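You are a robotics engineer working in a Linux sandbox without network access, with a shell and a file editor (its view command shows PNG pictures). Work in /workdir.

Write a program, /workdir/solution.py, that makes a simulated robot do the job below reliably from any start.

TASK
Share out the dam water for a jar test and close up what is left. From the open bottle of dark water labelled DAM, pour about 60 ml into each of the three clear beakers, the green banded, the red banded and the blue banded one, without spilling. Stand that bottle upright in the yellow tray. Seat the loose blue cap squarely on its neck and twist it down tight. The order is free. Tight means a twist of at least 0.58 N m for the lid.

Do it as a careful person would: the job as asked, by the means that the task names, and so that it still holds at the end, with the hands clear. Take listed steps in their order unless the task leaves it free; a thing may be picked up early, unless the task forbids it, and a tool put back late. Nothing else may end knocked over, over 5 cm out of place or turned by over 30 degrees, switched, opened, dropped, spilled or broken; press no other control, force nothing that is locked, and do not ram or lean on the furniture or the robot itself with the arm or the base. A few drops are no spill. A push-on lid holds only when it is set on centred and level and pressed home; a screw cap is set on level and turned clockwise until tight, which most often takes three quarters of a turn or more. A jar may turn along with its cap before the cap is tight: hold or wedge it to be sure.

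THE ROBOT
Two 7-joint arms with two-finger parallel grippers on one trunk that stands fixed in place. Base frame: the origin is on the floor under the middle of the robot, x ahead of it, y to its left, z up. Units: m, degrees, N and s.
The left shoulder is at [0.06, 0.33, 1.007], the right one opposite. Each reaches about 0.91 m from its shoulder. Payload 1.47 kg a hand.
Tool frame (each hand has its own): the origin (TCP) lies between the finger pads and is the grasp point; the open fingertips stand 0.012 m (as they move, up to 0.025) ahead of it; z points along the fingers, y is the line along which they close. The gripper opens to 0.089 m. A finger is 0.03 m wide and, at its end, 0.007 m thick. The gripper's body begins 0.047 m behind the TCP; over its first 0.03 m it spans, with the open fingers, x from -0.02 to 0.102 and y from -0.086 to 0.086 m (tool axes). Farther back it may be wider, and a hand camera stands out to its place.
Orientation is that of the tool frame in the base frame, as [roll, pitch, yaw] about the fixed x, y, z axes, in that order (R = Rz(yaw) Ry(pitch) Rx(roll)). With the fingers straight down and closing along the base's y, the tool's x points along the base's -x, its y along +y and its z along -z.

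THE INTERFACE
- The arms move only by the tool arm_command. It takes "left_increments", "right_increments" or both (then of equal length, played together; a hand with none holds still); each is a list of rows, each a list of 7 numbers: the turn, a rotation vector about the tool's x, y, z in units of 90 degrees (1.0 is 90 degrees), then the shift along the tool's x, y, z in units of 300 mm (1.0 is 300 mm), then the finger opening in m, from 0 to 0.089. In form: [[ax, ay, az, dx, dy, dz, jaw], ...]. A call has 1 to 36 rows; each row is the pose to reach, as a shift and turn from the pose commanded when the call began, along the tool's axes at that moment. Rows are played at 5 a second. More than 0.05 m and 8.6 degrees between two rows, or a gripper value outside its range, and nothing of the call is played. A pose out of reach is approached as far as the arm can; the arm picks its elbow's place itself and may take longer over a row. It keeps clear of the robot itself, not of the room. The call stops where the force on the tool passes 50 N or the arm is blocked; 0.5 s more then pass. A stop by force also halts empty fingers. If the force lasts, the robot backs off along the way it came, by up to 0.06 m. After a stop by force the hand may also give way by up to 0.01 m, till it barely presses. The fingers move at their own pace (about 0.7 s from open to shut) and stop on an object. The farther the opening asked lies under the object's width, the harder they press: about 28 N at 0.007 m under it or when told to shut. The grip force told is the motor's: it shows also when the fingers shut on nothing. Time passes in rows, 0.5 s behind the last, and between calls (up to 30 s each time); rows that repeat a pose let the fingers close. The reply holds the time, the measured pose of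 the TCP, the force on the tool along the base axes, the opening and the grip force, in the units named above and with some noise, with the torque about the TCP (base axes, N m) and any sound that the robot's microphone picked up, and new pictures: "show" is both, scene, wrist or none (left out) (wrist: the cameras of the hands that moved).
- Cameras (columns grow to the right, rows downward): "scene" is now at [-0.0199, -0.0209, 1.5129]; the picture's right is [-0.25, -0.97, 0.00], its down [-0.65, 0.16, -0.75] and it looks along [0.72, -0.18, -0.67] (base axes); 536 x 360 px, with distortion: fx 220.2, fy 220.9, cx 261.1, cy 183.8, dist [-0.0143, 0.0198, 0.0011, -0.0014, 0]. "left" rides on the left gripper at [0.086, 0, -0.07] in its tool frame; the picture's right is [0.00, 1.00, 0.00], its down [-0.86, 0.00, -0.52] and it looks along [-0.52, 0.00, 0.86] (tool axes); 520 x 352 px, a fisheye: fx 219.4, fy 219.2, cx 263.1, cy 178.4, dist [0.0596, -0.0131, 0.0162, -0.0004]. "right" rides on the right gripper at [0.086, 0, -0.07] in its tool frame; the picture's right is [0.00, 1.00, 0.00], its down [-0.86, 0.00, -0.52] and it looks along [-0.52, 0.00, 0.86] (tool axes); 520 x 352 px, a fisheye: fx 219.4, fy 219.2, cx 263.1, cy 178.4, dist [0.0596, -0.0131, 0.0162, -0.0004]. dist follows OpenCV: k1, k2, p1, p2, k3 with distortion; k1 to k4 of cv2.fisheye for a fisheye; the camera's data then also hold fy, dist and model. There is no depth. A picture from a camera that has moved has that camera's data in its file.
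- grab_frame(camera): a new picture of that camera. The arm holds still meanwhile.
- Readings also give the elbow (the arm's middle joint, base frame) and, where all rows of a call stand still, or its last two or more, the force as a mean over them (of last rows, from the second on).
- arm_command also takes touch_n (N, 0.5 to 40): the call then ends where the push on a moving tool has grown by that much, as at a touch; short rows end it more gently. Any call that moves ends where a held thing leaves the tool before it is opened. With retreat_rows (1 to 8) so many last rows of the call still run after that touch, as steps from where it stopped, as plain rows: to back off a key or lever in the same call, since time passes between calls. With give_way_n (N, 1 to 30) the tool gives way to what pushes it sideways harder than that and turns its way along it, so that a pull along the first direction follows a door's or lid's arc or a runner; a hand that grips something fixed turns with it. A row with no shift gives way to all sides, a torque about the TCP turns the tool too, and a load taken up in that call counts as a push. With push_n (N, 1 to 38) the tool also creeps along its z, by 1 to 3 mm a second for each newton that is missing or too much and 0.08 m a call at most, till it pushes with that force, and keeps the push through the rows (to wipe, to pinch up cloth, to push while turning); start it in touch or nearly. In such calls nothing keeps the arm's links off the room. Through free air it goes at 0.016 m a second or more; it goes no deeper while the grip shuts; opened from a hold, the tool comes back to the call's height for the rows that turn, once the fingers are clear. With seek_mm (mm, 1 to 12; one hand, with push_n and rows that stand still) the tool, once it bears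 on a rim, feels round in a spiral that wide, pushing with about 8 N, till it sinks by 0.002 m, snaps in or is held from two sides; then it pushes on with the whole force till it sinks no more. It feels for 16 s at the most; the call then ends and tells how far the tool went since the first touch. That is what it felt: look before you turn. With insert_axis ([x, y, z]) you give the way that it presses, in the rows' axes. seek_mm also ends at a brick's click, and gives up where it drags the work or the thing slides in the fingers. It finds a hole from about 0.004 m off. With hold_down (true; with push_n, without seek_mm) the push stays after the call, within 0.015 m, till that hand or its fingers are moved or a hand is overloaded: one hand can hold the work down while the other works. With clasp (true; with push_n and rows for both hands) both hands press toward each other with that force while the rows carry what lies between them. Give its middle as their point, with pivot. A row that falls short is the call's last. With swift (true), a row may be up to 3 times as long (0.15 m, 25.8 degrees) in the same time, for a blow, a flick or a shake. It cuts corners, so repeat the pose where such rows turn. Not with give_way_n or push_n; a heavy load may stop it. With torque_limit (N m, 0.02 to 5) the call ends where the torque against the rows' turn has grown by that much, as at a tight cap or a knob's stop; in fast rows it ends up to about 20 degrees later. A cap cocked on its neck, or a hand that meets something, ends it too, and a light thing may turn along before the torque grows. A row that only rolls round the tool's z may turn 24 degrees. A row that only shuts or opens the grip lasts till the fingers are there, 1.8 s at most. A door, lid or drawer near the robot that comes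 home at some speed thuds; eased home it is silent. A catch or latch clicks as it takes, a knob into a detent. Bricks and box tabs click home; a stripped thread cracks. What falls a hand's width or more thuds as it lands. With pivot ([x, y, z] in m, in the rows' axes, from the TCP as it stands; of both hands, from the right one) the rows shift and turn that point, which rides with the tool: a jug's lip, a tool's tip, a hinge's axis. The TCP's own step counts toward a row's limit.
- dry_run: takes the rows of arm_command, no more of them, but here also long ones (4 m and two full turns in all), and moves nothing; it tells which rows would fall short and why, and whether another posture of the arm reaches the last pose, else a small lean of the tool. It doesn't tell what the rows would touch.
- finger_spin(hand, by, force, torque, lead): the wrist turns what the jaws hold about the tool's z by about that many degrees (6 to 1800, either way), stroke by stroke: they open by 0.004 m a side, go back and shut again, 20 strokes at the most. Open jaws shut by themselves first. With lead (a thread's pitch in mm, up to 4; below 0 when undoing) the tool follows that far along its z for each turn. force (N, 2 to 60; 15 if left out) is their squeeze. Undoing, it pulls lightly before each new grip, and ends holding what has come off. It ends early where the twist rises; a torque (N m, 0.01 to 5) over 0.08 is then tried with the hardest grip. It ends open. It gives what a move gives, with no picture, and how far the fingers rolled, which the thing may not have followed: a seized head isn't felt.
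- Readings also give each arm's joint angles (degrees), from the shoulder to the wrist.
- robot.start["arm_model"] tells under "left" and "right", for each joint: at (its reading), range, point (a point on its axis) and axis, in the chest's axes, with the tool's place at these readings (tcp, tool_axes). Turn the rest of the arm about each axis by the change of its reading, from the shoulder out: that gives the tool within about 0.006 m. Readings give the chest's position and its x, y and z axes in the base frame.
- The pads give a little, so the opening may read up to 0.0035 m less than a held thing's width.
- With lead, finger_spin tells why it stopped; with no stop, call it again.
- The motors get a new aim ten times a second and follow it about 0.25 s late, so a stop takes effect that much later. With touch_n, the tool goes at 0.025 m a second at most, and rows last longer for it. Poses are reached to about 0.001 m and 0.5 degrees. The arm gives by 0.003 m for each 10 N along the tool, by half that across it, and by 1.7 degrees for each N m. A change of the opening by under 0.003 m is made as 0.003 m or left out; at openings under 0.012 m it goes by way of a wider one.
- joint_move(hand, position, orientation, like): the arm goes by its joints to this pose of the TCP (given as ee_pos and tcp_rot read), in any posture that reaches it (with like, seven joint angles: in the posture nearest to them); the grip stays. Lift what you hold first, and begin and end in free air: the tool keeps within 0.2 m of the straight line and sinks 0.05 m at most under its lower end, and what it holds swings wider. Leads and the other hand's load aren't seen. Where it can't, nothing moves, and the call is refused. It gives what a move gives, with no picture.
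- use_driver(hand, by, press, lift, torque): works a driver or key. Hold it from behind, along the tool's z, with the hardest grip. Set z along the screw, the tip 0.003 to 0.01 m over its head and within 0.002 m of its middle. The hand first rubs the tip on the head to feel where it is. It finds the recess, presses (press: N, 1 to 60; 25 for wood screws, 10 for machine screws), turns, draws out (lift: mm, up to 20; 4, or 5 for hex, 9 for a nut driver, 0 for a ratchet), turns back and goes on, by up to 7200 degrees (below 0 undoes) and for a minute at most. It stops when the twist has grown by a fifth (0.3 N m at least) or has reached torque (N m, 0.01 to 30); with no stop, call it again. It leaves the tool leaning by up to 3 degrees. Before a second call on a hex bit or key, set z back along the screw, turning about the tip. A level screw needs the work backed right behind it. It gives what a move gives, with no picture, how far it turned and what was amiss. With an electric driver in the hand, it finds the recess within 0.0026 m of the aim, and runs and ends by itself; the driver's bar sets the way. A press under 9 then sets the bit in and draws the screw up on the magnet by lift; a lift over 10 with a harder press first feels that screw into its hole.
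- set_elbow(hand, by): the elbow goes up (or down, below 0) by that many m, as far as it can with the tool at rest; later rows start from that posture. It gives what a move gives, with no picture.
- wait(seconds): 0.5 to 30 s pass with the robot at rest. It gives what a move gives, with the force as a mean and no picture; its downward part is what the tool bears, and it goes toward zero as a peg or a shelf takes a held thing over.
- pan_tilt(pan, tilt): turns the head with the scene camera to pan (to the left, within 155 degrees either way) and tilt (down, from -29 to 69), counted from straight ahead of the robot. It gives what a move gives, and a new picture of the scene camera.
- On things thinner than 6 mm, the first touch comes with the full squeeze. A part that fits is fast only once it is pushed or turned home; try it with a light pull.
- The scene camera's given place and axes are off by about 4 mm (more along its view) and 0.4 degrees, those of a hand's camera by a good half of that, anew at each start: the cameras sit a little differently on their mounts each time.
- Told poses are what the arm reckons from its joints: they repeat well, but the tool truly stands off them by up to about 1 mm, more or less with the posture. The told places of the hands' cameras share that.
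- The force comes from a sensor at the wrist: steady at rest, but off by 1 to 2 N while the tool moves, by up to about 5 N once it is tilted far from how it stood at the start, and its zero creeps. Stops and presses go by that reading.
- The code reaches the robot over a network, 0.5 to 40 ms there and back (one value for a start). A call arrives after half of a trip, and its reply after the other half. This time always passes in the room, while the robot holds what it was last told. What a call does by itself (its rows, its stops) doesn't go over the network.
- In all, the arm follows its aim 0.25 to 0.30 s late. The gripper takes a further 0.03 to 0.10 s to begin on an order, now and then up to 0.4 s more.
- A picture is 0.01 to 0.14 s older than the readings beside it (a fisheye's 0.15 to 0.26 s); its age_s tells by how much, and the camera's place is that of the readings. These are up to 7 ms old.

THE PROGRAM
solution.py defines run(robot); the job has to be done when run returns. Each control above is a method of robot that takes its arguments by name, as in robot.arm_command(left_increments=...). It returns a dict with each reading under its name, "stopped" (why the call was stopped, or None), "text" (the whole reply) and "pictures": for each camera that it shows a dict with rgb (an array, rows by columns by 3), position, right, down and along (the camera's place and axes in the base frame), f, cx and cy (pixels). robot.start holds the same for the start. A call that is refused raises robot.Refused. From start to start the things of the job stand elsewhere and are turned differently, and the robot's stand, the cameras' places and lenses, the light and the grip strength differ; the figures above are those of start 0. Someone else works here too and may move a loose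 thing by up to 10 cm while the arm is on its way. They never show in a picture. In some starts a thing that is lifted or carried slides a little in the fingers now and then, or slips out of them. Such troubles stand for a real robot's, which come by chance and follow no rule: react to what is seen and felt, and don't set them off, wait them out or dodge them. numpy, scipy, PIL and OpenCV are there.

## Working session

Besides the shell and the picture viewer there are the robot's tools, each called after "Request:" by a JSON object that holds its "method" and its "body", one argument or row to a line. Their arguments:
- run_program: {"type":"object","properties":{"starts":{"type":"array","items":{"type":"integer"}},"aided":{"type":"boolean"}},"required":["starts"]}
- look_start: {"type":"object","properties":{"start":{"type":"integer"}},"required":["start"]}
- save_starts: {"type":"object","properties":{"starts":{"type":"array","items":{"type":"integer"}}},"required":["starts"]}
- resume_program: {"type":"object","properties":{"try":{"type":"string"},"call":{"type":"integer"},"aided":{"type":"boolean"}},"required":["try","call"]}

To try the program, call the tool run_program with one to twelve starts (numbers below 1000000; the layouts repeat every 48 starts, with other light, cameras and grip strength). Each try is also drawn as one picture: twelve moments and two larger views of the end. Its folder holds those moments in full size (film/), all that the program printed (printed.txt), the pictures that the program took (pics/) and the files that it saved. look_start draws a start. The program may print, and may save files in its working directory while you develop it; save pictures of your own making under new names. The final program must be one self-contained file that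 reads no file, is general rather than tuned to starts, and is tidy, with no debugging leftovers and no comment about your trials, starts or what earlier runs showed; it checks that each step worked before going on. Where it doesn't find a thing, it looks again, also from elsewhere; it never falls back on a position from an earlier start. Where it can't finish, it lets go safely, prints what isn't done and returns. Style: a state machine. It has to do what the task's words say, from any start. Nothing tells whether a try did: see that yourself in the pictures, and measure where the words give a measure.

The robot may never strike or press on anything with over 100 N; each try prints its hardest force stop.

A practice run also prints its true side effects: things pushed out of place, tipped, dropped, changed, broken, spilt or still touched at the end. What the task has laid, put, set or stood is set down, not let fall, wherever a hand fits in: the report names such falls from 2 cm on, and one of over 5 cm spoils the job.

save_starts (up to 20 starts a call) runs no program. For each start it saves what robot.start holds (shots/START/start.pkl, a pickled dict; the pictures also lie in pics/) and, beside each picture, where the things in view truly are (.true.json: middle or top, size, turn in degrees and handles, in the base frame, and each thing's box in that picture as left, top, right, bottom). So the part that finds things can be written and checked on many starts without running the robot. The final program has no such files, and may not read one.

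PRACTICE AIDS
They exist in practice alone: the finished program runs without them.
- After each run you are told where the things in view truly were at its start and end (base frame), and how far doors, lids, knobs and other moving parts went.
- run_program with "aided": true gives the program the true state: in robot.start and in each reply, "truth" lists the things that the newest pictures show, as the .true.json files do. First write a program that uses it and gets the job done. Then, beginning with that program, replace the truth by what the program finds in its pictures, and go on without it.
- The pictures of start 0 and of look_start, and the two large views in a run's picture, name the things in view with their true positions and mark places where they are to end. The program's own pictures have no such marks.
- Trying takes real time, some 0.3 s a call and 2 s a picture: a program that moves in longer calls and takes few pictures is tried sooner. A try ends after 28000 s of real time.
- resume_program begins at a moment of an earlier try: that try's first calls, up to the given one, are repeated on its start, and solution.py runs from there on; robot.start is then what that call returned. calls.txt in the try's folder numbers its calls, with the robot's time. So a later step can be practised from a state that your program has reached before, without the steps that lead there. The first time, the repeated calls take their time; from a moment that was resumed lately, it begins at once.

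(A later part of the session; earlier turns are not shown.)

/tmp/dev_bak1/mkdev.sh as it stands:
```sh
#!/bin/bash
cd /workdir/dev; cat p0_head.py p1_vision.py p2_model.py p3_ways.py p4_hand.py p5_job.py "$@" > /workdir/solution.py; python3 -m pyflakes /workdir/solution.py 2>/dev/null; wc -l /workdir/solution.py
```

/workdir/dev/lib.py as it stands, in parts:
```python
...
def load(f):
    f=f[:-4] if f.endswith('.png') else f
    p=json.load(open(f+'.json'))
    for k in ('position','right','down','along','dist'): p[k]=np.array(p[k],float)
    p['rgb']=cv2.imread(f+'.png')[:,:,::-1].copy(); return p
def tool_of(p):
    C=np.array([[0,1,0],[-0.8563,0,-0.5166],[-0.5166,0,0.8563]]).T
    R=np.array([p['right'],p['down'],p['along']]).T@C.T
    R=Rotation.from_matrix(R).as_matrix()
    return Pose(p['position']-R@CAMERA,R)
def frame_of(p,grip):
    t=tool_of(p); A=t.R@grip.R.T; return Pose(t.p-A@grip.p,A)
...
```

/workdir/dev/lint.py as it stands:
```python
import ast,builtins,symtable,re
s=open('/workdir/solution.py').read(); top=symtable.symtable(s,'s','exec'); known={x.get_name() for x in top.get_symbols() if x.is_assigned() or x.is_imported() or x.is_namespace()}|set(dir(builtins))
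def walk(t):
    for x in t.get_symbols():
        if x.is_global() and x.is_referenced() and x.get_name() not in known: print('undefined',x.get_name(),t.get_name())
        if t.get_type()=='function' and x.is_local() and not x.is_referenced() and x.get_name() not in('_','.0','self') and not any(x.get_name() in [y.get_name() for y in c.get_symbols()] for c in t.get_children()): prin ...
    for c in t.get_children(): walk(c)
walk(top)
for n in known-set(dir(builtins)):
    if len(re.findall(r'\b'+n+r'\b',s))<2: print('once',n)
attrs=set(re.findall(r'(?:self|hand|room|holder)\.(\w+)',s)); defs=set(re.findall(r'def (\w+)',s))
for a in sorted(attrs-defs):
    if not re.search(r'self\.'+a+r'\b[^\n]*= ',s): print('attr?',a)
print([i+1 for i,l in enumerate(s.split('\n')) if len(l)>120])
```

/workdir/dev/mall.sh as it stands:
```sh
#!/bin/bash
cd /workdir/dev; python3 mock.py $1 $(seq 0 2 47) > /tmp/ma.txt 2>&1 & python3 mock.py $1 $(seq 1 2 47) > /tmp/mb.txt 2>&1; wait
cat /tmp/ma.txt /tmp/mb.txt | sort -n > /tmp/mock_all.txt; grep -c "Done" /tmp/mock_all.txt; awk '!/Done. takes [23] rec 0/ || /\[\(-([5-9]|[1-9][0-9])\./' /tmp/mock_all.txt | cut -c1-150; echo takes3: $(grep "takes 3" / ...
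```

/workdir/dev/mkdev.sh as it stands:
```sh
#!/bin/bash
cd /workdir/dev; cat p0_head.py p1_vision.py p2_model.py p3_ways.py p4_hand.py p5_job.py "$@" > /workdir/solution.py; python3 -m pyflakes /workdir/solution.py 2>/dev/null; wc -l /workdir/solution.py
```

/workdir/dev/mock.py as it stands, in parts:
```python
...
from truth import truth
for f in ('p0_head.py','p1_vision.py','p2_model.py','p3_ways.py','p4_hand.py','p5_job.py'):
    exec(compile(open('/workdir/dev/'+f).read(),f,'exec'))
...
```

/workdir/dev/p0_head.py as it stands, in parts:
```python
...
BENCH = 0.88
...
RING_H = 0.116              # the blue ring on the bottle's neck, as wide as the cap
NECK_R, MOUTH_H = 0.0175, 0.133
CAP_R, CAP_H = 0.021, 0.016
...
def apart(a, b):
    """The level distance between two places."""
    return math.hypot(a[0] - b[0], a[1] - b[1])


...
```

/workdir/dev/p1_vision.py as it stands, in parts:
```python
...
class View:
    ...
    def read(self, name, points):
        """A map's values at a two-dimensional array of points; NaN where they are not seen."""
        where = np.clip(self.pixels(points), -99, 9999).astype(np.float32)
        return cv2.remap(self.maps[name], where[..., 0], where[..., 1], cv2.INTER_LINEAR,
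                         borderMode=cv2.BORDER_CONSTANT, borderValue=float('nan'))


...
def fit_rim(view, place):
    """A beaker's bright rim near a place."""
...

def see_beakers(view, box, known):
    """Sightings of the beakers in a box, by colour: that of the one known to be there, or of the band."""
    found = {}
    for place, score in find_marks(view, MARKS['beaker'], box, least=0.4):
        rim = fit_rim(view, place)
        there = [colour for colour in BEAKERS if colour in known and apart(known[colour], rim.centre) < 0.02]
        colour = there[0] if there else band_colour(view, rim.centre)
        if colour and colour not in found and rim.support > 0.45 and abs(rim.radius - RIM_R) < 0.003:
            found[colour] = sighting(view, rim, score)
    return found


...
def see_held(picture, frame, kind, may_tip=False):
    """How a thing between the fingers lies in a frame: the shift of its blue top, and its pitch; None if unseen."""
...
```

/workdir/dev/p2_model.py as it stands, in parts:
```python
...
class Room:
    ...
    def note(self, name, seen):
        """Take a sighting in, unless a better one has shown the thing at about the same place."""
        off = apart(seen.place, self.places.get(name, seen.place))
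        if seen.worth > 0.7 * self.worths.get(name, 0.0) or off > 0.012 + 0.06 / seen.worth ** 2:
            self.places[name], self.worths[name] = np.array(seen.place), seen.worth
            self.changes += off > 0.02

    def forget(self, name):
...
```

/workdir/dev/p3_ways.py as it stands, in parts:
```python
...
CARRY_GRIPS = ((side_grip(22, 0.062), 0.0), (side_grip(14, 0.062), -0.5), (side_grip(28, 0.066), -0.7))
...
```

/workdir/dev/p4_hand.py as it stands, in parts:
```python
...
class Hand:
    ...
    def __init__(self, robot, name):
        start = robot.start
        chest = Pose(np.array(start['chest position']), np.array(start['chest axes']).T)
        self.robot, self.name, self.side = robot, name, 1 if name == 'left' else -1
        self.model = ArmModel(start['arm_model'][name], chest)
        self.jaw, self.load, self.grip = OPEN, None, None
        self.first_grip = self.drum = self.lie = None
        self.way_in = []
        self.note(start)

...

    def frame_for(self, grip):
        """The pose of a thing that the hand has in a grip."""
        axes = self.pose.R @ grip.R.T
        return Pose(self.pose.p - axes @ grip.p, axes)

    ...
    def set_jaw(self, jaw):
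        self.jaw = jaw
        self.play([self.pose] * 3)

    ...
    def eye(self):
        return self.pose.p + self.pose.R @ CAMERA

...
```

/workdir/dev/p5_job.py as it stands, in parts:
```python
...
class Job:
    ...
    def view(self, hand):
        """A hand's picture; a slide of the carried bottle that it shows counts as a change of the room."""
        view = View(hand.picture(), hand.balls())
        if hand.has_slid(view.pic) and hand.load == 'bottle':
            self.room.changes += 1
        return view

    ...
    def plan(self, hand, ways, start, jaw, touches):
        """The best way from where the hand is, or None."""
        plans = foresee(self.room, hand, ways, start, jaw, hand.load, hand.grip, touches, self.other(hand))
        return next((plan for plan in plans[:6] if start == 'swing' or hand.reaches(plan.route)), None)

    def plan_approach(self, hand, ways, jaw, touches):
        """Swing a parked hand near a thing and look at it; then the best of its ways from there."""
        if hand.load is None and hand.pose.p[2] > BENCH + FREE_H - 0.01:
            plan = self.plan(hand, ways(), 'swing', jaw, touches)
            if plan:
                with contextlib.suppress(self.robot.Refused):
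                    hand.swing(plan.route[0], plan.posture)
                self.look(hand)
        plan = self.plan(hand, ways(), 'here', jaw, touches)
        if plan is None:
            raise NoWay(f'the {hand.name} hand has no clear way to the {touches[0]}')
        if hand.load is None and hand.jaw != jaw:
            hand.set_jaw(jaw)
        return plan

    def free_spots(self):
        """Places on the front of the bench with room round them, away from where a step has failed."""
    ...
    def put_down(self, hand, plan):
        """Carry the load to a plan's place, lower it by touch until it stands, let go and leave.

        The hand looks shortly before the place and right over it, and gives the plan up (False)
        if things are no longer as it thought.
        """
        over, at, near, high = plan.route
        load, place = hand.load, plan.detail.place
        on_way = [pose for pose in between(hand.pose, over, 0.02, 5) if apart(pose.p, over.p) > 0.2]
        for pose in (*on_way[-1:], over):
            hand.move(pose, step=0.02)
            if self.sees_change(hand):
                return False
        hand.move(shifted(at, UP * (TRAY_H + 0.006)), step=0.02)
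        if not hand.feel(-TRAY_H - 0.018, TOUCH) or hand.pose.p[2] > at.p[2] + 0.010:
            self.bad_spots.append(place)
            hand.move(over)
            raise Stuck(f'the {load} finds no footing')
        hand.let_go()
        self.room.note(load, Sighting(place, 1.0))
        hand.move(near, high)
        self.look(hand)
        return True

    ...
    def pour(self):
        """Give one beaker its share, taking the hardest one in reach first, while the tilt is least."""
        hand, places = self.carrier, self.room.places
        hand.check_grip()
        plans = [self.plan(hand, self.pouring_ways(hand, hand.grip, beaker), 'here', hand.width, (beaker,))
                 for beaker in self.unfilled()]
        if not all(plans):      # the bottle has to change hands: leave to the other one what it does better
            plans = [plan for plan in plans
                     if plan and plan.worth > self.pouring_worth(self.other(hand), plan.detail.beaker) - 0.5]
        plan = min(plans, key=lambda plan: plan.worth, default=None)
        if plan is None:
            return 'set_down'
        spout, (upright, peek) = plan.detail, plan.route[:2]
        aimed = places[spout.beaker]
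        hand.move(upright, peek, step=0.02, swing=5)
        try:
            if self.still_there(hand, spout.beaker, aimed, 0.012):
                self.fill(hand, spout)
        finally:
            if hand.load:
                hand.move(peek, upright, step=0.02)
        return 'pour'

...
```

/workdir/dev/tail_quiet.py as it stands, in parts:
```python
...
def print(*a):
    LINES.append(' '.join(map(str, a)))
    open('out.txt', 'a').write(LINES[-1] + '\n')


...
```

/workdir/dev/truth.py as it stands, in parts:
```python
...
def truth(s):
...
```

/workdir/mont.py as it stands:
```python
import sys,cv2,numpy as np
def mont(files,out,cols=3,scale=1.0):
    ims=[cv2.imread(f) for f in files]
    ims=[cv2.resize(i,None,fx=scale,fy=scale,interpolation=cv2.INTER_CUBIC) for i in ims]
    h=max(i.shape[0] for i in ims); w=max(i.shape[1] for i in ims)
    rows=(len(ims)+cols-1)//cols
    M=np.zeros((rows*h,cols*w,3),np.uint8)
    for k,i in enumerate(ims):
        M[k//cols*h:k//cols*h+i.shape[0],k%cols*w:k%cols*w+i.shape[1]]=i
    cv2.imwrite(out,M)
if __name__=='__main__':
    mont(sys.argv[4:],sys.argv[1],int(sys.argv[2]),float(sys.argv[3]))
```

View /tmp/m.png

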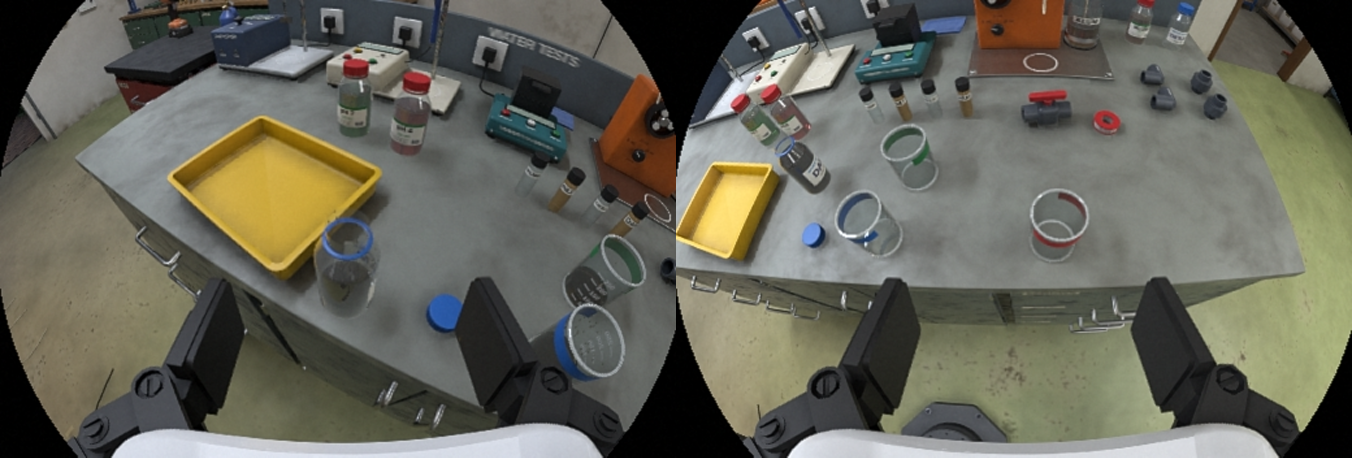

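```bash
cd /workdir/dev; python3 - <<'EOF'
def sub(f,a,b):
    s=open(f).read(); assert s.count(a)==1,(f,a,s.count(a)); open(f,'w').write(s.replace(a,b))
sub('p1_vision.py','''def see_beakers(view, box, known):
''','''def is_neck(view, rim, bottle):
    """Whether what looks like a beaker's rim is in line with the neck of the bottle at a place."""
    scales = (view.eye[2] - BENCH - np.array([RING_H, MOUTH_H])) / (view.eye[2] - rim.centre[2])
    return any(apart(view.eye + (rim.centre - view.eye) * scale, bottle) < CAP_R for scale in scales)


def see_beakers(view, box, known):
''')
sub('p1_vision.py','''        rim = fit_rim(view, place)
        there = [''','''        rim = fit_rim(view, place)
        if 'bottle' in known and is_neck(view, rim, known['bottle']):
            continue
        there = [''')
sub('p2_model.py','''        """Take a sighting in, unless a better one has shown the thing at about the same place."""
        off = apart(seen.place, self.places.get(name, seen.place))
        if seen.worth > 0.7 * self.worths.get(name, 0.0) or off > 0.012 + 0.06 / seen.worth ** 2:
            self.places[name], self.worths[name] = np.array(seen.place), seen.worth
            self.changes += off > 0.02
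''','''        """Take a sighting in if it is good enough beside the last one, or lies farther off than it can err."""
        off = apart(seen.place, self.places.get(name, seen.place))
        moved = off > 0.02
        if seen.worth > (1.3 if moved else 0.7) * self.worths.get(name, 0.0) or off > 0.012 + 0.06 / seen.worth ** 2:
            self.places[name], self.worths[name] = np.array(seen.place), seen.worth
            self.changes += moved
''')
sub('p4_hand.py','''        self.way_in = []
''','''        self.way_in, self.goals = [], []
''')
sub('p4_hand.py','''    def frame_for(self, grip):
''','''    def repeats(self, goal):
        """How often the hand has set out anew for about the same goal."""
        tries = sum(apart(goal.p, each.p) < 0.025 and np.abs(goal.R - each.R).max() < 0.1 for each in self.goals)
        return max(tries - 1, 0)

    def frame_for(self, grip):
''')
sub('p5_job.py','''        """The best way from where the hand is, or None."""
''','''        """The best way from where the hand is, or None.  A way that keeps failing yields to others."""
        ways = (way._replace(bonus=way.bonus - 2 * hand.repeats(way.route[-1])) for way in ways)
''')
sub('p5_job.py','''            hand.set_jaw(jaw)
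        return plan
''','''            hand.set_jaw(jaw)
        hand.goals.append(plan.route[-1])
        return plan
''')
sub('p5_job.py','''        load, place = hand.load, plan.detail.place
''','''        load, place = hand.load, plan.detail.place
        hand.goals.append(high)
''')
sub('p5_job.py','''        aimed = places[spout.beaker]
''','''        aimed = places[spout.beaker]
        hand.goals.append(plan.route[-1])
''')
EOF
./mkdev.sh; python3 lint.py | grep -v unused; python3 t_2051.py | cut -c1-150; cat mock.py | head -120
```

```text
1571 /workdir/solution.py
attr? DRUMS
attr? WIDTHS
[]
0.552
004_right.png [ 0.4704 -0.2801  1.1796] changes 0 {'red': ([3.0, 0.0], np.float64(2.6)), 'green': ([5.0, 0.0], np.float64(2.1)), 'blue': ([3.0, 3.0], 
/005_left.png [0.4704 0.2814 1.1798] changes 1 {'blue': ([1.0, -5.0], np.float64(0.9)), 'green': ([3.0, -5.0], np.float64(0.3)), 'bottle': ([3.0, -4.0
009_right.png [ 0.6838 -0.0953  1.0903] changes 1 {'blue': ([-0.0, -2.0], np.float64(2.8)), 'green': ([4.0, -4.0], np.float64(1.4)), 'bottle': ([3.0, 
012_right.png [ 0.6794 -0.1016  1.0899] changes 1 {'blue': ([-1.0, -1.0], np.float64(2.6)), 'green': ([3.0, -3.0], np.float64(1.5)), 'bottle': ([3.0, 
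014_right.png [ 0.6998 -0.123   0.971 ] changes 1 {'blue': ([-3.0, -5.0], np.float64(1.9)), 'bottle': ([4.0, -3.0], np.float64(6.3))} Lie(shift=array(
017_right.png [ 0.7455 -0.1729  0.9423] changes 1 {} Lie(shift=array([-0.0002,  0.0004,  0.0049]), pitch=np.float64(0.0018289743785987475))
020_right.png [ 0.68   -0.1021  1.0898] changes 1 {'blue': ([-0.0, -0.0], np.float64(2.3)), 'green': ([3.0, -1.0], np.float64(1.6)), 'bottle': ([3.0, 
024_right.png [ 0.6815 -0.1038  1.0896] changes 1 {'blue': ([-1.0, -1.0], np.float64(2.3)), 'green': ([3.0, -2.0], np.float64(1.6)), 'bottle': ([3.0, 
026_right.png [ 0.6998 -0.1219  0.9723] changes 1 {'blue': ([-4.0, -6.0], np.float64(1.7)), 'bottle': ([5.0, -3.0], np.float64(5.8))} Lie(shift=array(
028_right.png [ 0.7458 -0.1732  0.9411] changes 1 {} Lie(shift=array([-0.0009,  0.0007,  0.0048]), pitch=np.float64(0.001997572647581862))
031_right.png [ 0.6807 -0.1037  1.0906] changes 1 {'blue': ([-1.0, -1.0], np.float64(2.1)), 'green': ([3.0, -3.0], np.float64(1.5)), 'bottle': ([3.0, 
034_right.png [ 0.6796 -0.1006  1.0894] changes 1 {'blue': ([-1.0, -1.0], np.float64(2.6)), 'green': ([3.0, -3.0], np.float64(1.5)), 'bottle': ([3.0, 
036_right.png [ 0.6993 -0.123   0.9715] changes 1 {'bottle': ([5.0, -4.0], np.float64(5.7))} Lie(shift=array([0.0008, 0.0008, 0.0039]), pitch=np.float
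039_right.png [ 0.7461 -0.1734  0.9422] changes 1 {} Lie(shift=array([0.0003, 0.0005, 0.0055]), pitch=np.float64(0.001556661803716071))
"""Offline mock: kinematics by the program's own model, perception from the truth."""
import sys,pickle,time,io,contextlib,json,os
os.environ['OMP_NUM_THREADS']='1'; os.environ['OPENBLAS_NUM_THREADS']='1'
from truth import truth
for f in ('p0_head.py','p1_vision.py','p2_model.py','p3_ways.py','p4_hand.py','p5_job.py'):
    exec(compile(open('/workdir/dev/'+f).read(),f,'exec'))
def layout(s,rng=None):
    T={k:np.array(v,float) for k,v in truth(s).items()}
    S=pickle.load(open(f'/workdir/shots/{s%48}/start.pkl','rb'))
    E=json.load(open('/workdir/dev/edges.json'))[str(s%48)]
    T['cap']=np.array(E['cap']); edge=E['edge']
    if rng is not None:
        for _ in range(200):
            n=rng.choice(['bottle','cap','green','red','blue']); a=rng.uniform(0,6.28); p=T[n]+rng.uniform(.04,.1)*heading(math.degrees(a))[:2]
            R=Room(); R.places=T
            if edge+.04<p[0]<edge+.27 and R.beyond_tray(p)>.05 and all(apart(p,T[k])>.085 for k in T if k not in(n,'tray')):
                T[n]=p; break
    return S,T,edge
class Refused(Exception): pass
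class Mock:
    Refused=Refused
    def __init__(s,S,T,edge):
        s.start=S; s.T=T; s.edge=edge; s.t=0; s.log=[]; s.water=255.; s.sh=dict.fromkeys(BEAKERS,0.)
        ch=Pose(np.array(S['chest position']),np.eye(3))
        s.m={h:ArmModel(S['arm_model'][h],ch) for h in('left','right')}
        for m in s.m.values(): m.high[3]=math.radians(181); m.low[3]=math.radians(24)
        s.q={h:np.radians(S[h+'_joint angles']) for h in s.m}; s.w=dict.fromkeys(s.m,OPEN); s.job=None
    def pose(s,h):
        t=s.m[h].links(s.q[h][None])[0]; return Pose(t.p[0],t.R[0])
    def reply(s,stopped=None,text=''):
        r={'stopped':stopped,'text':text,'t':s.t}
        for i,h in enumerate(('right','left')):
            p=s.pose(h); r[h+'_ee_pos']=p.p.tolist(); r[h+'_tcp_rot']=Rotation.from_matrix(p.R).as_euler('xyz',degrees=True).tolist()
            r[h+'_joint angles']=np.degrees(s.q[h]).tolist(); r[h+'_width']=s.w[h]
            r[h+'_mean force']=[0,0,-(s.water*.00981+.25) if s.job.hands[i].load=='bottle' else 0]; r[h+'_moment']=[0,0,s.t]; r[h+'_ft_force']=[0,0,0]
        return r
    def goto(s,h,pose):
        for p in between(s.pose(h),pose,.03,8): s.q[h]=s.m[h].follow(s.q[h][None],stacked([p]),4)[0][0][...]
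    def arm_command(s,touch_n=None,**kw):
        h='left' if 'left_increments' in kw else 'right'; rows=kw[h+'_increments']; b=s.pose(h); assert 1<=len(rows)<=36
        hand=s.job.hands[h=='left']; s.t+=.5; last=np.zeros(6)
        for r in rows:
            d=np.array(r[:6])-last; last=np.array(r[:6]); assert np.linalg.norm(d[3:])*.3<.05
            s.goto(h,Pose(b.p+b.R@np.array(r[3:6])*.3,b.R@Rotation.from_rotvec(np.array(r[:3])*math.pi/2).as_matrix())); s.t+=.2
            s.w[h]=.058 if abs(r[6]-.045)<1e-6 else .0415 if r[6]<.03 else r[6]
            if hand.load and touch_n:
                hand.pose=s.pose(h); f=hand.frame_for(hand.grip).p
                onb=hand.load=='cap' and 'bottle' in s.T and apart(f,s.T['bottle'])<.01
                if f[2]<BENCH+(SEATED_H if onb else .002):
                    if onb: s.T.pop('cap',None)
                    else: s.T[hand.load]=f[:2]
                    return s.reply('touch')
        return s.reply()
    def dry_run(s,**kw): return {'text':'every row is in reach'}
    def joint_move(s,hand,position,orientation,like):
        g=Pose(np.array(position),Rotation.from_euler('xyz',orientation,degrees=True).as_matrix())
        s.q[hand]=s.m[hand].follow(np.radians(like)[None],stacked([g]),6)[0][0]; s.t+=4; return s.reply()
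    def set_elbow(s,hand,by):
        m=s.m[hand]; g=stacked([s.pose(hand)]); q=s.q[hand]; z=lambda q:m.links(q[None])[1][0,3,2]; q0=q
        for _ in range(300):
            tool,points,axes=m.links(q[None]); J=np.concatenate([np.cross(axes,tool.p[:,None]-points),axes],2)[0].T
            n=np.linalg.svd(J)[2][-1]*.03; c=[m.follow(np.clip(q+k*n,m.low,m.high)[None],g,3) for k in(1,-1)]
            c=[a[0] for a,miss in c if miss[0]<1e-3 and z(a[0])>z(q)+1e-5]
            if not c: break
            q=max(c,key=z)
        print('   elbow',hand,np.degrees(q0).round(),np.degrees(q).round())
        s.q[hand]=q; s.t+=2; return s.reply()
    def grab_frame(s,camera): return {'pictures':{camera:{}}}
    def wait(s,seconds):
        s.t+=seconds; hand=s.job.carrier
        if hand and hand.load=='bottle':
            F=hand.frame_for(hand.grip); x=s.water-kept_at(math.degrees(math.acos(min(1,F.R[2,2])))); b=min(BEAKERS,key=lambda b:apart(s.T[b],F.p+F.R[:,2]*MOUTH_H))
            if x>0: p=max(x-4,0)/1.2; s.sh[b]+=p; s.water-=p
        return s.reply()
    def finger_spin(s,**kw): s.t+=26; return {**s.reply(text='fingers rolled: 240.0\nstrokes: 4\nstopped: the twist at the wrist rose to the torque asked for'),'fingers rolled':240.}
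class MJob(Job):
    def view(s,hand): hand.pic=None; return hand
    def take_in(s,view):
        held=[h.load for h in s.hands]; seen={}
        for n,p in s.robot.T.items():
            if n in held and not(n=='bottle' and n in s.room.places): continue
            seen[n]=Sighting(p,np.random.uniform(1,8)); s.room.note(n,seen[n])
        return seen
    def plan(s,hand,ways,start,jaw,touches):
        p=Job.plan(s,hand,ways,start,jaw,touches)
        if start=='here':
            d=p and p.detail
            print('   plan',hand.name,touches,None if p is None else round(p.worth,2),
              (d.beaker,round(d.yaw),round(d.towards-d.yaw),d.lift) if isinstance(d,Spout) else (np.round(d.place,3),round(math.degrees(math.asin(-d.grip.R[2,2]*.99999)))) if d else '')
            if p: s.robot.log.append((round(float(p.worth),1),touches[0],hand.name))
        return p
    def check_grip(s,*a,**k): return False
def see_held(*a,**k): return Lie(np.zeros(3),0.)
def View(pic,balls): return None
def main(seed,disturb,verbose):
    global see_water,see_tray,see_bench_edge
    S,T,edge=layout(seed,np.random.default_rng(seed) if disturb else None); r=Mock(S,T,edge)
    see_bench_edge=lambda v:edge; see_tray=lambda v,b,l:Sighting(T['tray'],.8)
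    def see_water(view,place): return r.sh[min(BEAKERS,key=lambda b:apart(T[b],place))]
    j=r.job=MJob(r); t0=time.time(); buf=io.StringIO()
    with contextlib.redirect_stdout(buf): j.run()
    out=buf.getvalue()
    if verbose: print({k:np.round(v,3).tolist() for k,v in T.items()}); print(out)
    L=out.split('\n'); st=[l for l in L if l and not l.startswith(' ')]
    print(seed,st[-1][:40],'takes',st.count('take_bottle'),'rec',st.count('recover'),'cap',j.capper and j.capper.name,'sim %.0f cpu %.0f'%(r.t,time.time()-t0),'worst',sorted(r.log)[:2],flush=True)
if __name__=='__main__':
    a=sys.argv[1:]; d='-d' in a; v='-v' in a
    for s in [int(x) for x in a if x[0]!='-']: main(s,d,v)
```

```bash
cd /workdir/dev; ./mall.sh; printf '\n\ndef is_neck(view, rim, bottle):\n    return False\n' > /tmp/tail_noneck.py; ./mkdev.sh /tmp/tail_noneck.py
```

```text
48
13 Done. takes 2 rec 0 cap right sim 326 cpu 6 worst [(-7.7, 'bottle', 'left'), (-2.7, 'cap', 'left')]
32 Done. takes 2 rec 0 cap left sim 291 cpu 5 worst [(-5.7, 'bottle', 'left'), (-2.9, 'cap', 'left')]
36 Done. takes 2 rec 0 cap left sim 300 cpu 5 worst [(-6.0, 'bottle', 'right'), (-3.2, 'cap', 'left')]
39 Done. takes 2 rec 0 cap right sim 291 cpu 6 worst [(-10.1, 'bottle', 'right'), (-4.6, 'cap', 'right')]
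41 Done. takes 2 rec 0 cap left sim 304 cpu 5 worst [(-9.0, 'bottle', 'right'), (-6.2, 'bottle', 'right')]
43 Done. takes 2 rec 0 cap right sim 290 cpu 5 worst [(-8.6, 'bottle', 'right'), (-4.7, 'cap', 'right')]
takes3: 6 11 24 27 33
1575 /workdir/solution.py
```

Request:
{"method": "run_program", "body": {
  "starts": [2051],
  "aided": false
}}

```text
start 2051: the program ran to its end; ended at 455 s after 287 calls; force stops 0; side effects: none; picture: runs/027_start2051/film.png
truly, at the start (base frame, m): sample bottle middle [0.746, -0.176, 0.946], turned -106.0 degrees; green banded beaker middle [0.753, -0.411, 0.925], turned 31.0 degrees; red banded beaker middle [0.625, -0.412, 0.925], turned 30.0 degrees; blue banded beaker middle [0.599, -0.259, 0.925], turned -105.0 degrees; yellow fittings tray top [0.664, 0.258, 0.883], turned 169.0 degrees; lid middle [0.63, -0.104, 0.888], turned 0.0 degrees
truly, at the end (base frame, m): sample bottle middle [0.662, 0.268, 0.95], turned -81.0 degrees; green banded beaker middle [0.753, -0.411, 0.925], turned 31.0 degrees; red banded beaker middle [0.625, -0.412, 0.925], turned 29.0 degrees; blue banded beaker middle [0.599, -0.259, 0.925], turned -105.0 degrees; yellow fittings tray top [0.664, 0.258, 0.883], turned 169.0 degrees; lid middle [0.662, 0.268, 1.013], turned 51.0 degrees; fittings tray middle [0.664, 0.258, 0.9], turned 169.0 degrees
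truly, parts that move: ball valve handle turns from 0 (shut) to 90 (open) degrees: -0 at the start, -0 to -0 on the way, -0 at the end; turbidity meter read button slides from 0 (shut) to 3 (open) mm: -0 at the start, -0 to -0 on the way, -0 at the end; turbidity meter zero button slides from 0 (shut) to 3 (open) mm: -0 at the start, -0 to -0 on the way, -0 at the end; pump rollers turns from 0 (shut) to 360 (open) degrees: -0 at the start, -0 to -0 on the way, -0 at the end; dosing pump dose dial turns from 0 (shut) to 120 (open) degrees: -0 at the start, -0 to -0 on the way, -0 at the end; elbows drawer slides from 0 (shut) to 368 (open) mm: 0 at the start, 0 to 0 on the way, 0 at the end; turbidity meter power button slides from 0 (shut) to 3 (open) mm: -0 at the start, -0 to -0 on the way, -0 at the end; acidity meter read button slides from 0 (shut) to 3 (open) mm: -0 at the start, -0 to -0 on the way, -0 at the end
survey
take_bottle
take_bottle
take_bottle
take_bottle
take_bottle
take_bottle
pour
  the green beaker has 16 ml
  the green beaker has 66 ml
pour
  the red beaker has 35 ml
  the red beaker has 54 ml
  the red beaker has 63 ml
pour
  the blue is not in sight
recover
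survey
take_bottle
pour
  the blue beaker has 34 ml
  the blue beaker has 61 ml
pour
set_down
take_cap
steady_bottle
seat_cap
tighten
  the cap bears a twist of 0.65 N m
leave_bottle
take_bottle
  the bottle has left the left hand
recover
survey
take_bottle
stand_in_tray
survey
Done.
```

```bash
cd /workdir; for r in 027_start2051 026_start2063; do echo $r; ls runs/$r/pics | grep png | tail -18 | tr '\n' ' '; echo; tail -42 runs/$r/calls.txt | awk '{printf "%s:%s:%s ", $1,$2,$4}'; echo; done; ls runs/027_start2051; ls runs/027_start2051/pics | grep png | tr '\n' ' '
```

```text
027_start2051
277_left.png 280_left.png 282_left.png 284_left.png 286_left.png 297_right.png 298_left.png 301_left.png 304_left.png 306_left.png 308_left.png 310_left.png 313_left.png 316_left.png 318_left.png 323_left.png 326_right.png 327_left.png 
246:396.0:grab_frame 247:397.9:arm_command 248:397.9:grab_frame 249:399.5:arm_command 250:401.1:arm_command 251:402.9:arm_command 252:404.0:arm_command 253:405.2:arm_command 254:406.9:arm_command 255:411.3:joint_move 256:413.9:joint_move 257:416.5:joint_move 258:416.5:grab_frame 259:416.5:grab_frame 260:419.9:joint_move 261:423.4:joint_move 262:423.4:grab_frame 263:423.7:dry_run 264:424.7:arm_command 265:424.7:grab_frame 266:427.5:arm_command 267:427.5:grab_frame 268:429.8:arm_command 269:429.8:grab_frame 270:431.7:arm_command 271:431.7:grab_frame 272:433.9:arm_command 273:433.9:grab_frame 274:434.3:dry_run 275:435.4:arm_command 276:435.4:grab_frame 277:438.7:arm_command 278:438.7:grab_frame 279:440.3:arm_command 280:446.3:arm_command 281:447.6:arm_command 282:449.8:arm_command 283:449.8:grab_frame 284:452.6:joint_move 285:455.2:joint_move 286:455.2:grab_frame 287:455.3:grab_frame 
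026_start2063
186_left.png 190_left.png 192_left.png 194_left.png 196_left.png 207_right.png 208_left.png 212_left.png 215_left.png 217_left.png 219_left.png 221_left.png 223_left.png 226_left.png 229_left.png 234_left.png 238_right.png 239_left.png 
163:285.3:grab_frame 164:287.2:arm_command 165:287.3:grab_frame 166:288.8:arm_command 167:290.0:arm_command 168:291.6:arm_command 169:292.8:arm_command 170:293.9:arm_command 171:295.5:arm_command 172:299.9:joint_move 173:302.4:joint_move 174:305.2:joint_move 175:305.2:grab_frame 176:305.3:grab_frame 177:308.8:joint_move 178:311.6:joint_move 179:311.6:grab_frame 180:312.0:dry_run 181:312.9:arm_command 182:313.0:grab_frame 183:315.0:arm_command 184:315.0:grab_frame 185:317.3:arm_command 186:317.3:grab_frame 187:319.1:arm_command 188:319.2:grab_frame 189:321.4:arm_command 190:321.4:grab_frame 191:321.8:dry_run 192:323.3:arm_command 193:323.3:grab_frame 194:326.6:arm_command 195:326.6:grab_frame 196:328.2:arm_command 197:334.8:arm_command 198:336.4:arm_command 199:338.6:arm_command 200:338.6:grab_frame 201:341.4:joint_move 202:343.9:joint_move 203:343.9:grab_frame 204:344.0:grab_frame 
calls.txt
film
film.png
pics
printed.txt
solution.py
000_left.png 000_right.png 000_scene.png 004_right.png 005_left.png 009_right.png 012_right.png 014_right.png 017_right.png 019_right.png 022_right.png 025_right.png 027_right.png 031_right.png 034_right.png 036_right.png 039_right.png 042_right.png 046_right.png 048_right.png 052_right.png 055_right.png 057_right.png 060_right.png 063_right.png 067_right.png 069_right.png 071_right.png 074_right.png 076_right.png 082_right.png 085_right.png 093_right.png 100_right.png 108_right.png 111_right.png 119_right.png 126_right.png 133_right.png 139_right.png 145_right.png 151_right.png 156_right.png 157_left.png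 160_left.png 164_left.png 166_left.png 168_left.png 170_left.png 172_left.png 176_left.png 179_left.png 186_left.png 193_left.png 198_left.png 201_left.png 206_left.png 210_right.png 214_right.png 216_right.png 221_right.png 225_left.png 229_left.png 231_left.png 233_left.png 237_right.png 240_right.png 245_right.png 250_right.png 253_right.png 277_left.png 280_left.png 282_left.png 284_left.png 286_left.png 297_right.png 298_left.png 301_left.png 304_left.png 306_left.png 308_left.png 310_left.png 313_left.png 316_left.png 318_left.png 323_left.png 326_right.png 327_left.png 
```

```bash
cd /workdir; A=runs/027_start2051/pics; B=runs/026_start2063/pics; python3 mont.py /tmp/m.png 4 0.75 $A/133_right.png $A/139_right.png $A/284_left.png $A/286_left.png $A/297_right.png $A/308_left.png $A/310_left.png $A/313_left.png $B/194_left.png $B/196_left.png $B/219_left.png $B/221_left.png; cd dev; cat > t_x.py <<'EOF'
from lib import *
for r,ns in (('027_start2051',('284_left','286_left','308_left','310_left','313_left')),('026_start2063',('194_left','196_left','219_left','221_left','223_left'))):
    for n in ns:
        p=load('../runs/%s/pics/%s'%(r,n)); t=tool_of(p); lie=see_held(p,frame_of(p,CARRY_GRIPS[0][0]),'closed',True)
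        print(r,n,t.p,'dip %.0f yaw %.0f'%(-math.degrees(math.asin(t.R[2,2])),math.degrees(math.atan2(t.R[1,2],t.R[0,2]))),lie)
T={k:np.array(v) for k,v in truth(2051%48).items()}
for n in ('133_right','139_right'):
    p=load('../runs/027_start2051/pics/'+n); t=tool_of(p); print(n,t.p,T['blue'],T['bottle'])
EOF
python3 t_x.py; grep -l "has left" ../runs/0[12]*/printed.txt | xargs grep -B2 "has left"
```

```text
027_start2051 284_left [0.5937 0.0161 0.9421] dip 22 yaw 30 Lie(shift=array([-0.0015,  0.0008,  0.0015]), pitch=np.float64(-1.1534692085820852))
027_start2051 286_left [0.5936 0.016  0.9423] dip 22 yaw 30 Lie(shift=array([-0.0011, -0.0028,  0.0014]), pitch=np.float64(-1.0942274896677224))
027_start2051 308_left [0.603  0.0146 0.9422] dip 22 yaw 30 Lie(shift=array([-0.0016,  0.0006,  0.0015]), pitch=np.float64(-1.1626826212180243))
027_start2051 310_left [0.6028 0.0145 0.9424] dip 22 yaw 30 Lie(shift=array([-0.0004, -0.0026,  0.0013]), pitch=np.float64(-0.9387469935094624))
027_start2051 313_left [0.602  0.0147 1.0477] dip 22 yaw 30 Lie(shift=array([-0.0005, -0.0026,  0.0013]), pitch=np.float64(-1.2954726519268582))
026_start2063 194_left [0.592  0.3327 0.941 ] dip 22 yaw 61 Lie(shift=array([-0.0011,  0.0008,  0.0009]), pitch=np.float64(-0.8983445605972473))
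026_start2063 196_left [0.5915 0.3332 0.9412] dip 22 yaw 61 Lie(shift=array([-0.002 , -0.0002,  0.0011]), pitch=np.float64(-1.0019580621120878))
026_start2063 219_left [0.5909 0.3347 0.942 ] dip 22 yaw 61 Lie(shift=array([-0.0017, -0.0011,  0.0004]), pitch=np.float64(-1.0707658829824427))
026_start2063 221_left [0.5908 0.3344 0.9422] dip 22 yaw 61 Lie(shift=array([-0.0014, -0.0003,  0.0001]), pitch=np.float64(-1.0481927679304641))
026_start2063 223_left [0.5905 0.3341 1.0471] dip 22 yaw 61 Lie(shift=array([-0.0014, -0.0003,  0.0001]), pitch=np.float64(-1.2744292442359697))
133_right [ 0.5485 -0.4178  1.0085] [ 0.599 -0.259] [ 0.746 -0.176]
139_right [ 0.7498 -0.0948  1.0514] [ 0.599 -0.259] [ 0.746 -0.176]
../runs/015_start3/printed.txt-take_bottle
../runs/015_start3/printed.txt-  offset [ 0.00521438  0.00021754 -0.00465922]
../runs/015_start3/printed.txt:  the bottle has left the right hand
--
../runs/018_start13/printed.txt-  the right hand was stopped: stopped in row 3 (right hand): the force on the tool passed its limit at 50 N (the readings are from after the stop); the commanded pose is now the measured one
../runs/018_start13/printed.txt-recover
../runs/018_start13/printed.txt:  the cap has left the right hand
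--
../runs/018_start39/printed.txt-  the right hand fell short
../runs/018_start39/printed.txt-recover
../runs/018_start39/printed.txt:  the cap has left the right hand
--
../runs/022_start1041/printed.txt:survey|takeB|set_down|takeB|bottle has slid by 3 mm|red 12|red 57|green 36|green 59|blue 40|blue 62|set_down|take_cap|steadyB|seat_cap|push 123|tighten|spun 232|spun 1|0.65Nm|leaveB|takeB|bottle has left left hand|recover|survey|takeB|stand_in_tray|survey|Done.
--
../runs/025_start2036/printed.txt-set_down
../runs/025_start2036/printed.txt-take_cap
../runs/025_start2036/printed.txt:  the cap has left the right hand
--
../runs/026_start2063/printed.txt-leave_bottle
../runs/026_start2063/printed.txt-take_bottle
../runs/026_start2063/printed.txt:  the bottle has left the left hand
--
../runs/027_start2051/printed.txt-leave_bottle
../runs/027_start2051/printed.txt-take_bottle
../runs/027_start2051/printed.txt:  the bottle has left the left hand
```

View /tmp/m.png

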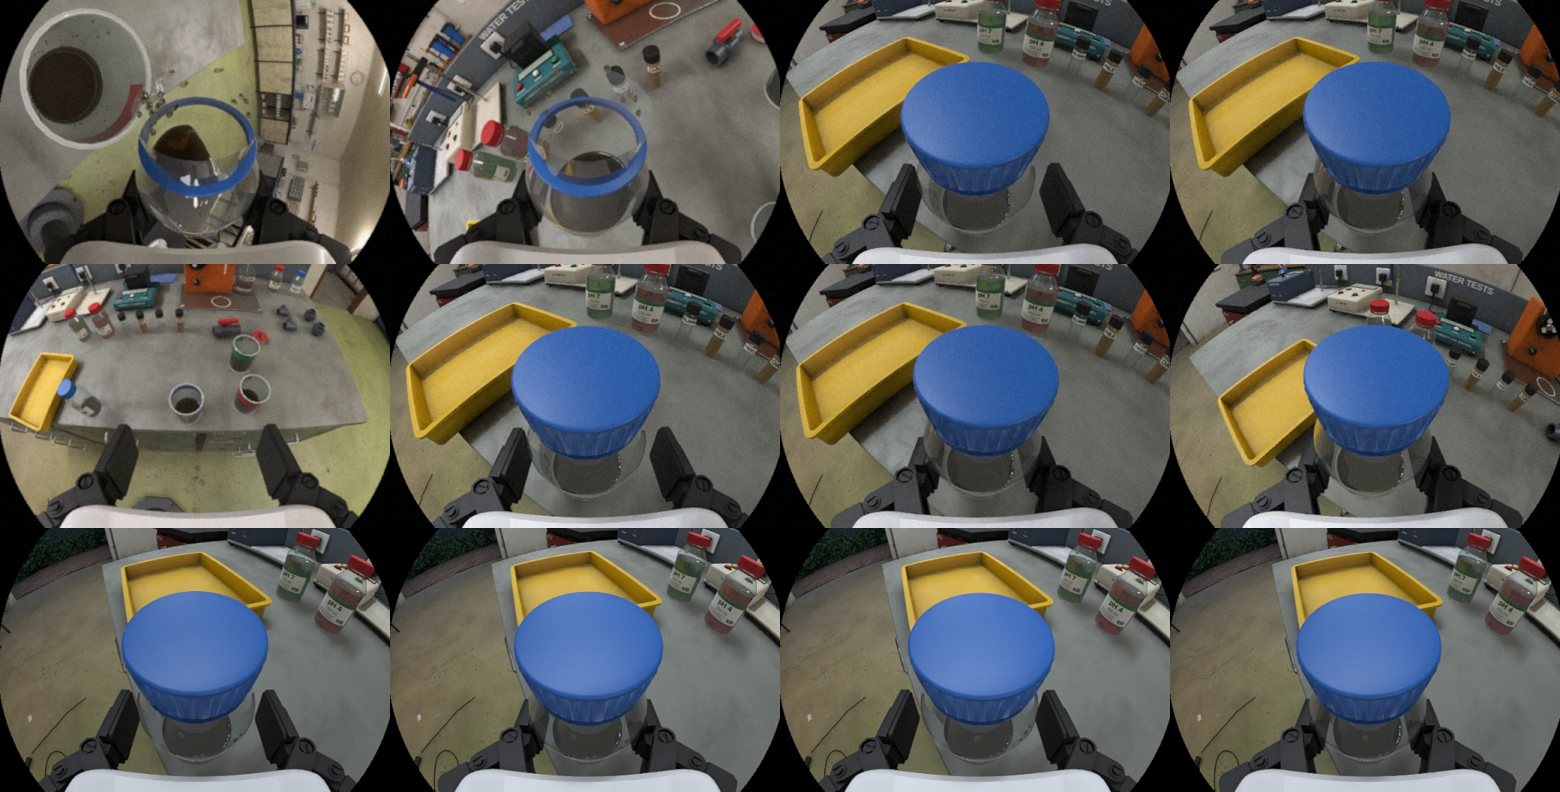

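```bash
cd /workdir/dev; ./mkdev.sh; python3 lint.py | grep -v unused; cp ../solution.py clean_v3.py; tail -5 ../solution.py
```

```text
1571 /workdir/solution.py
attr? DRUMS
attr? WIDTHS
[]
        return 'finish'


def run(robot):
    Job(robot).run()
```

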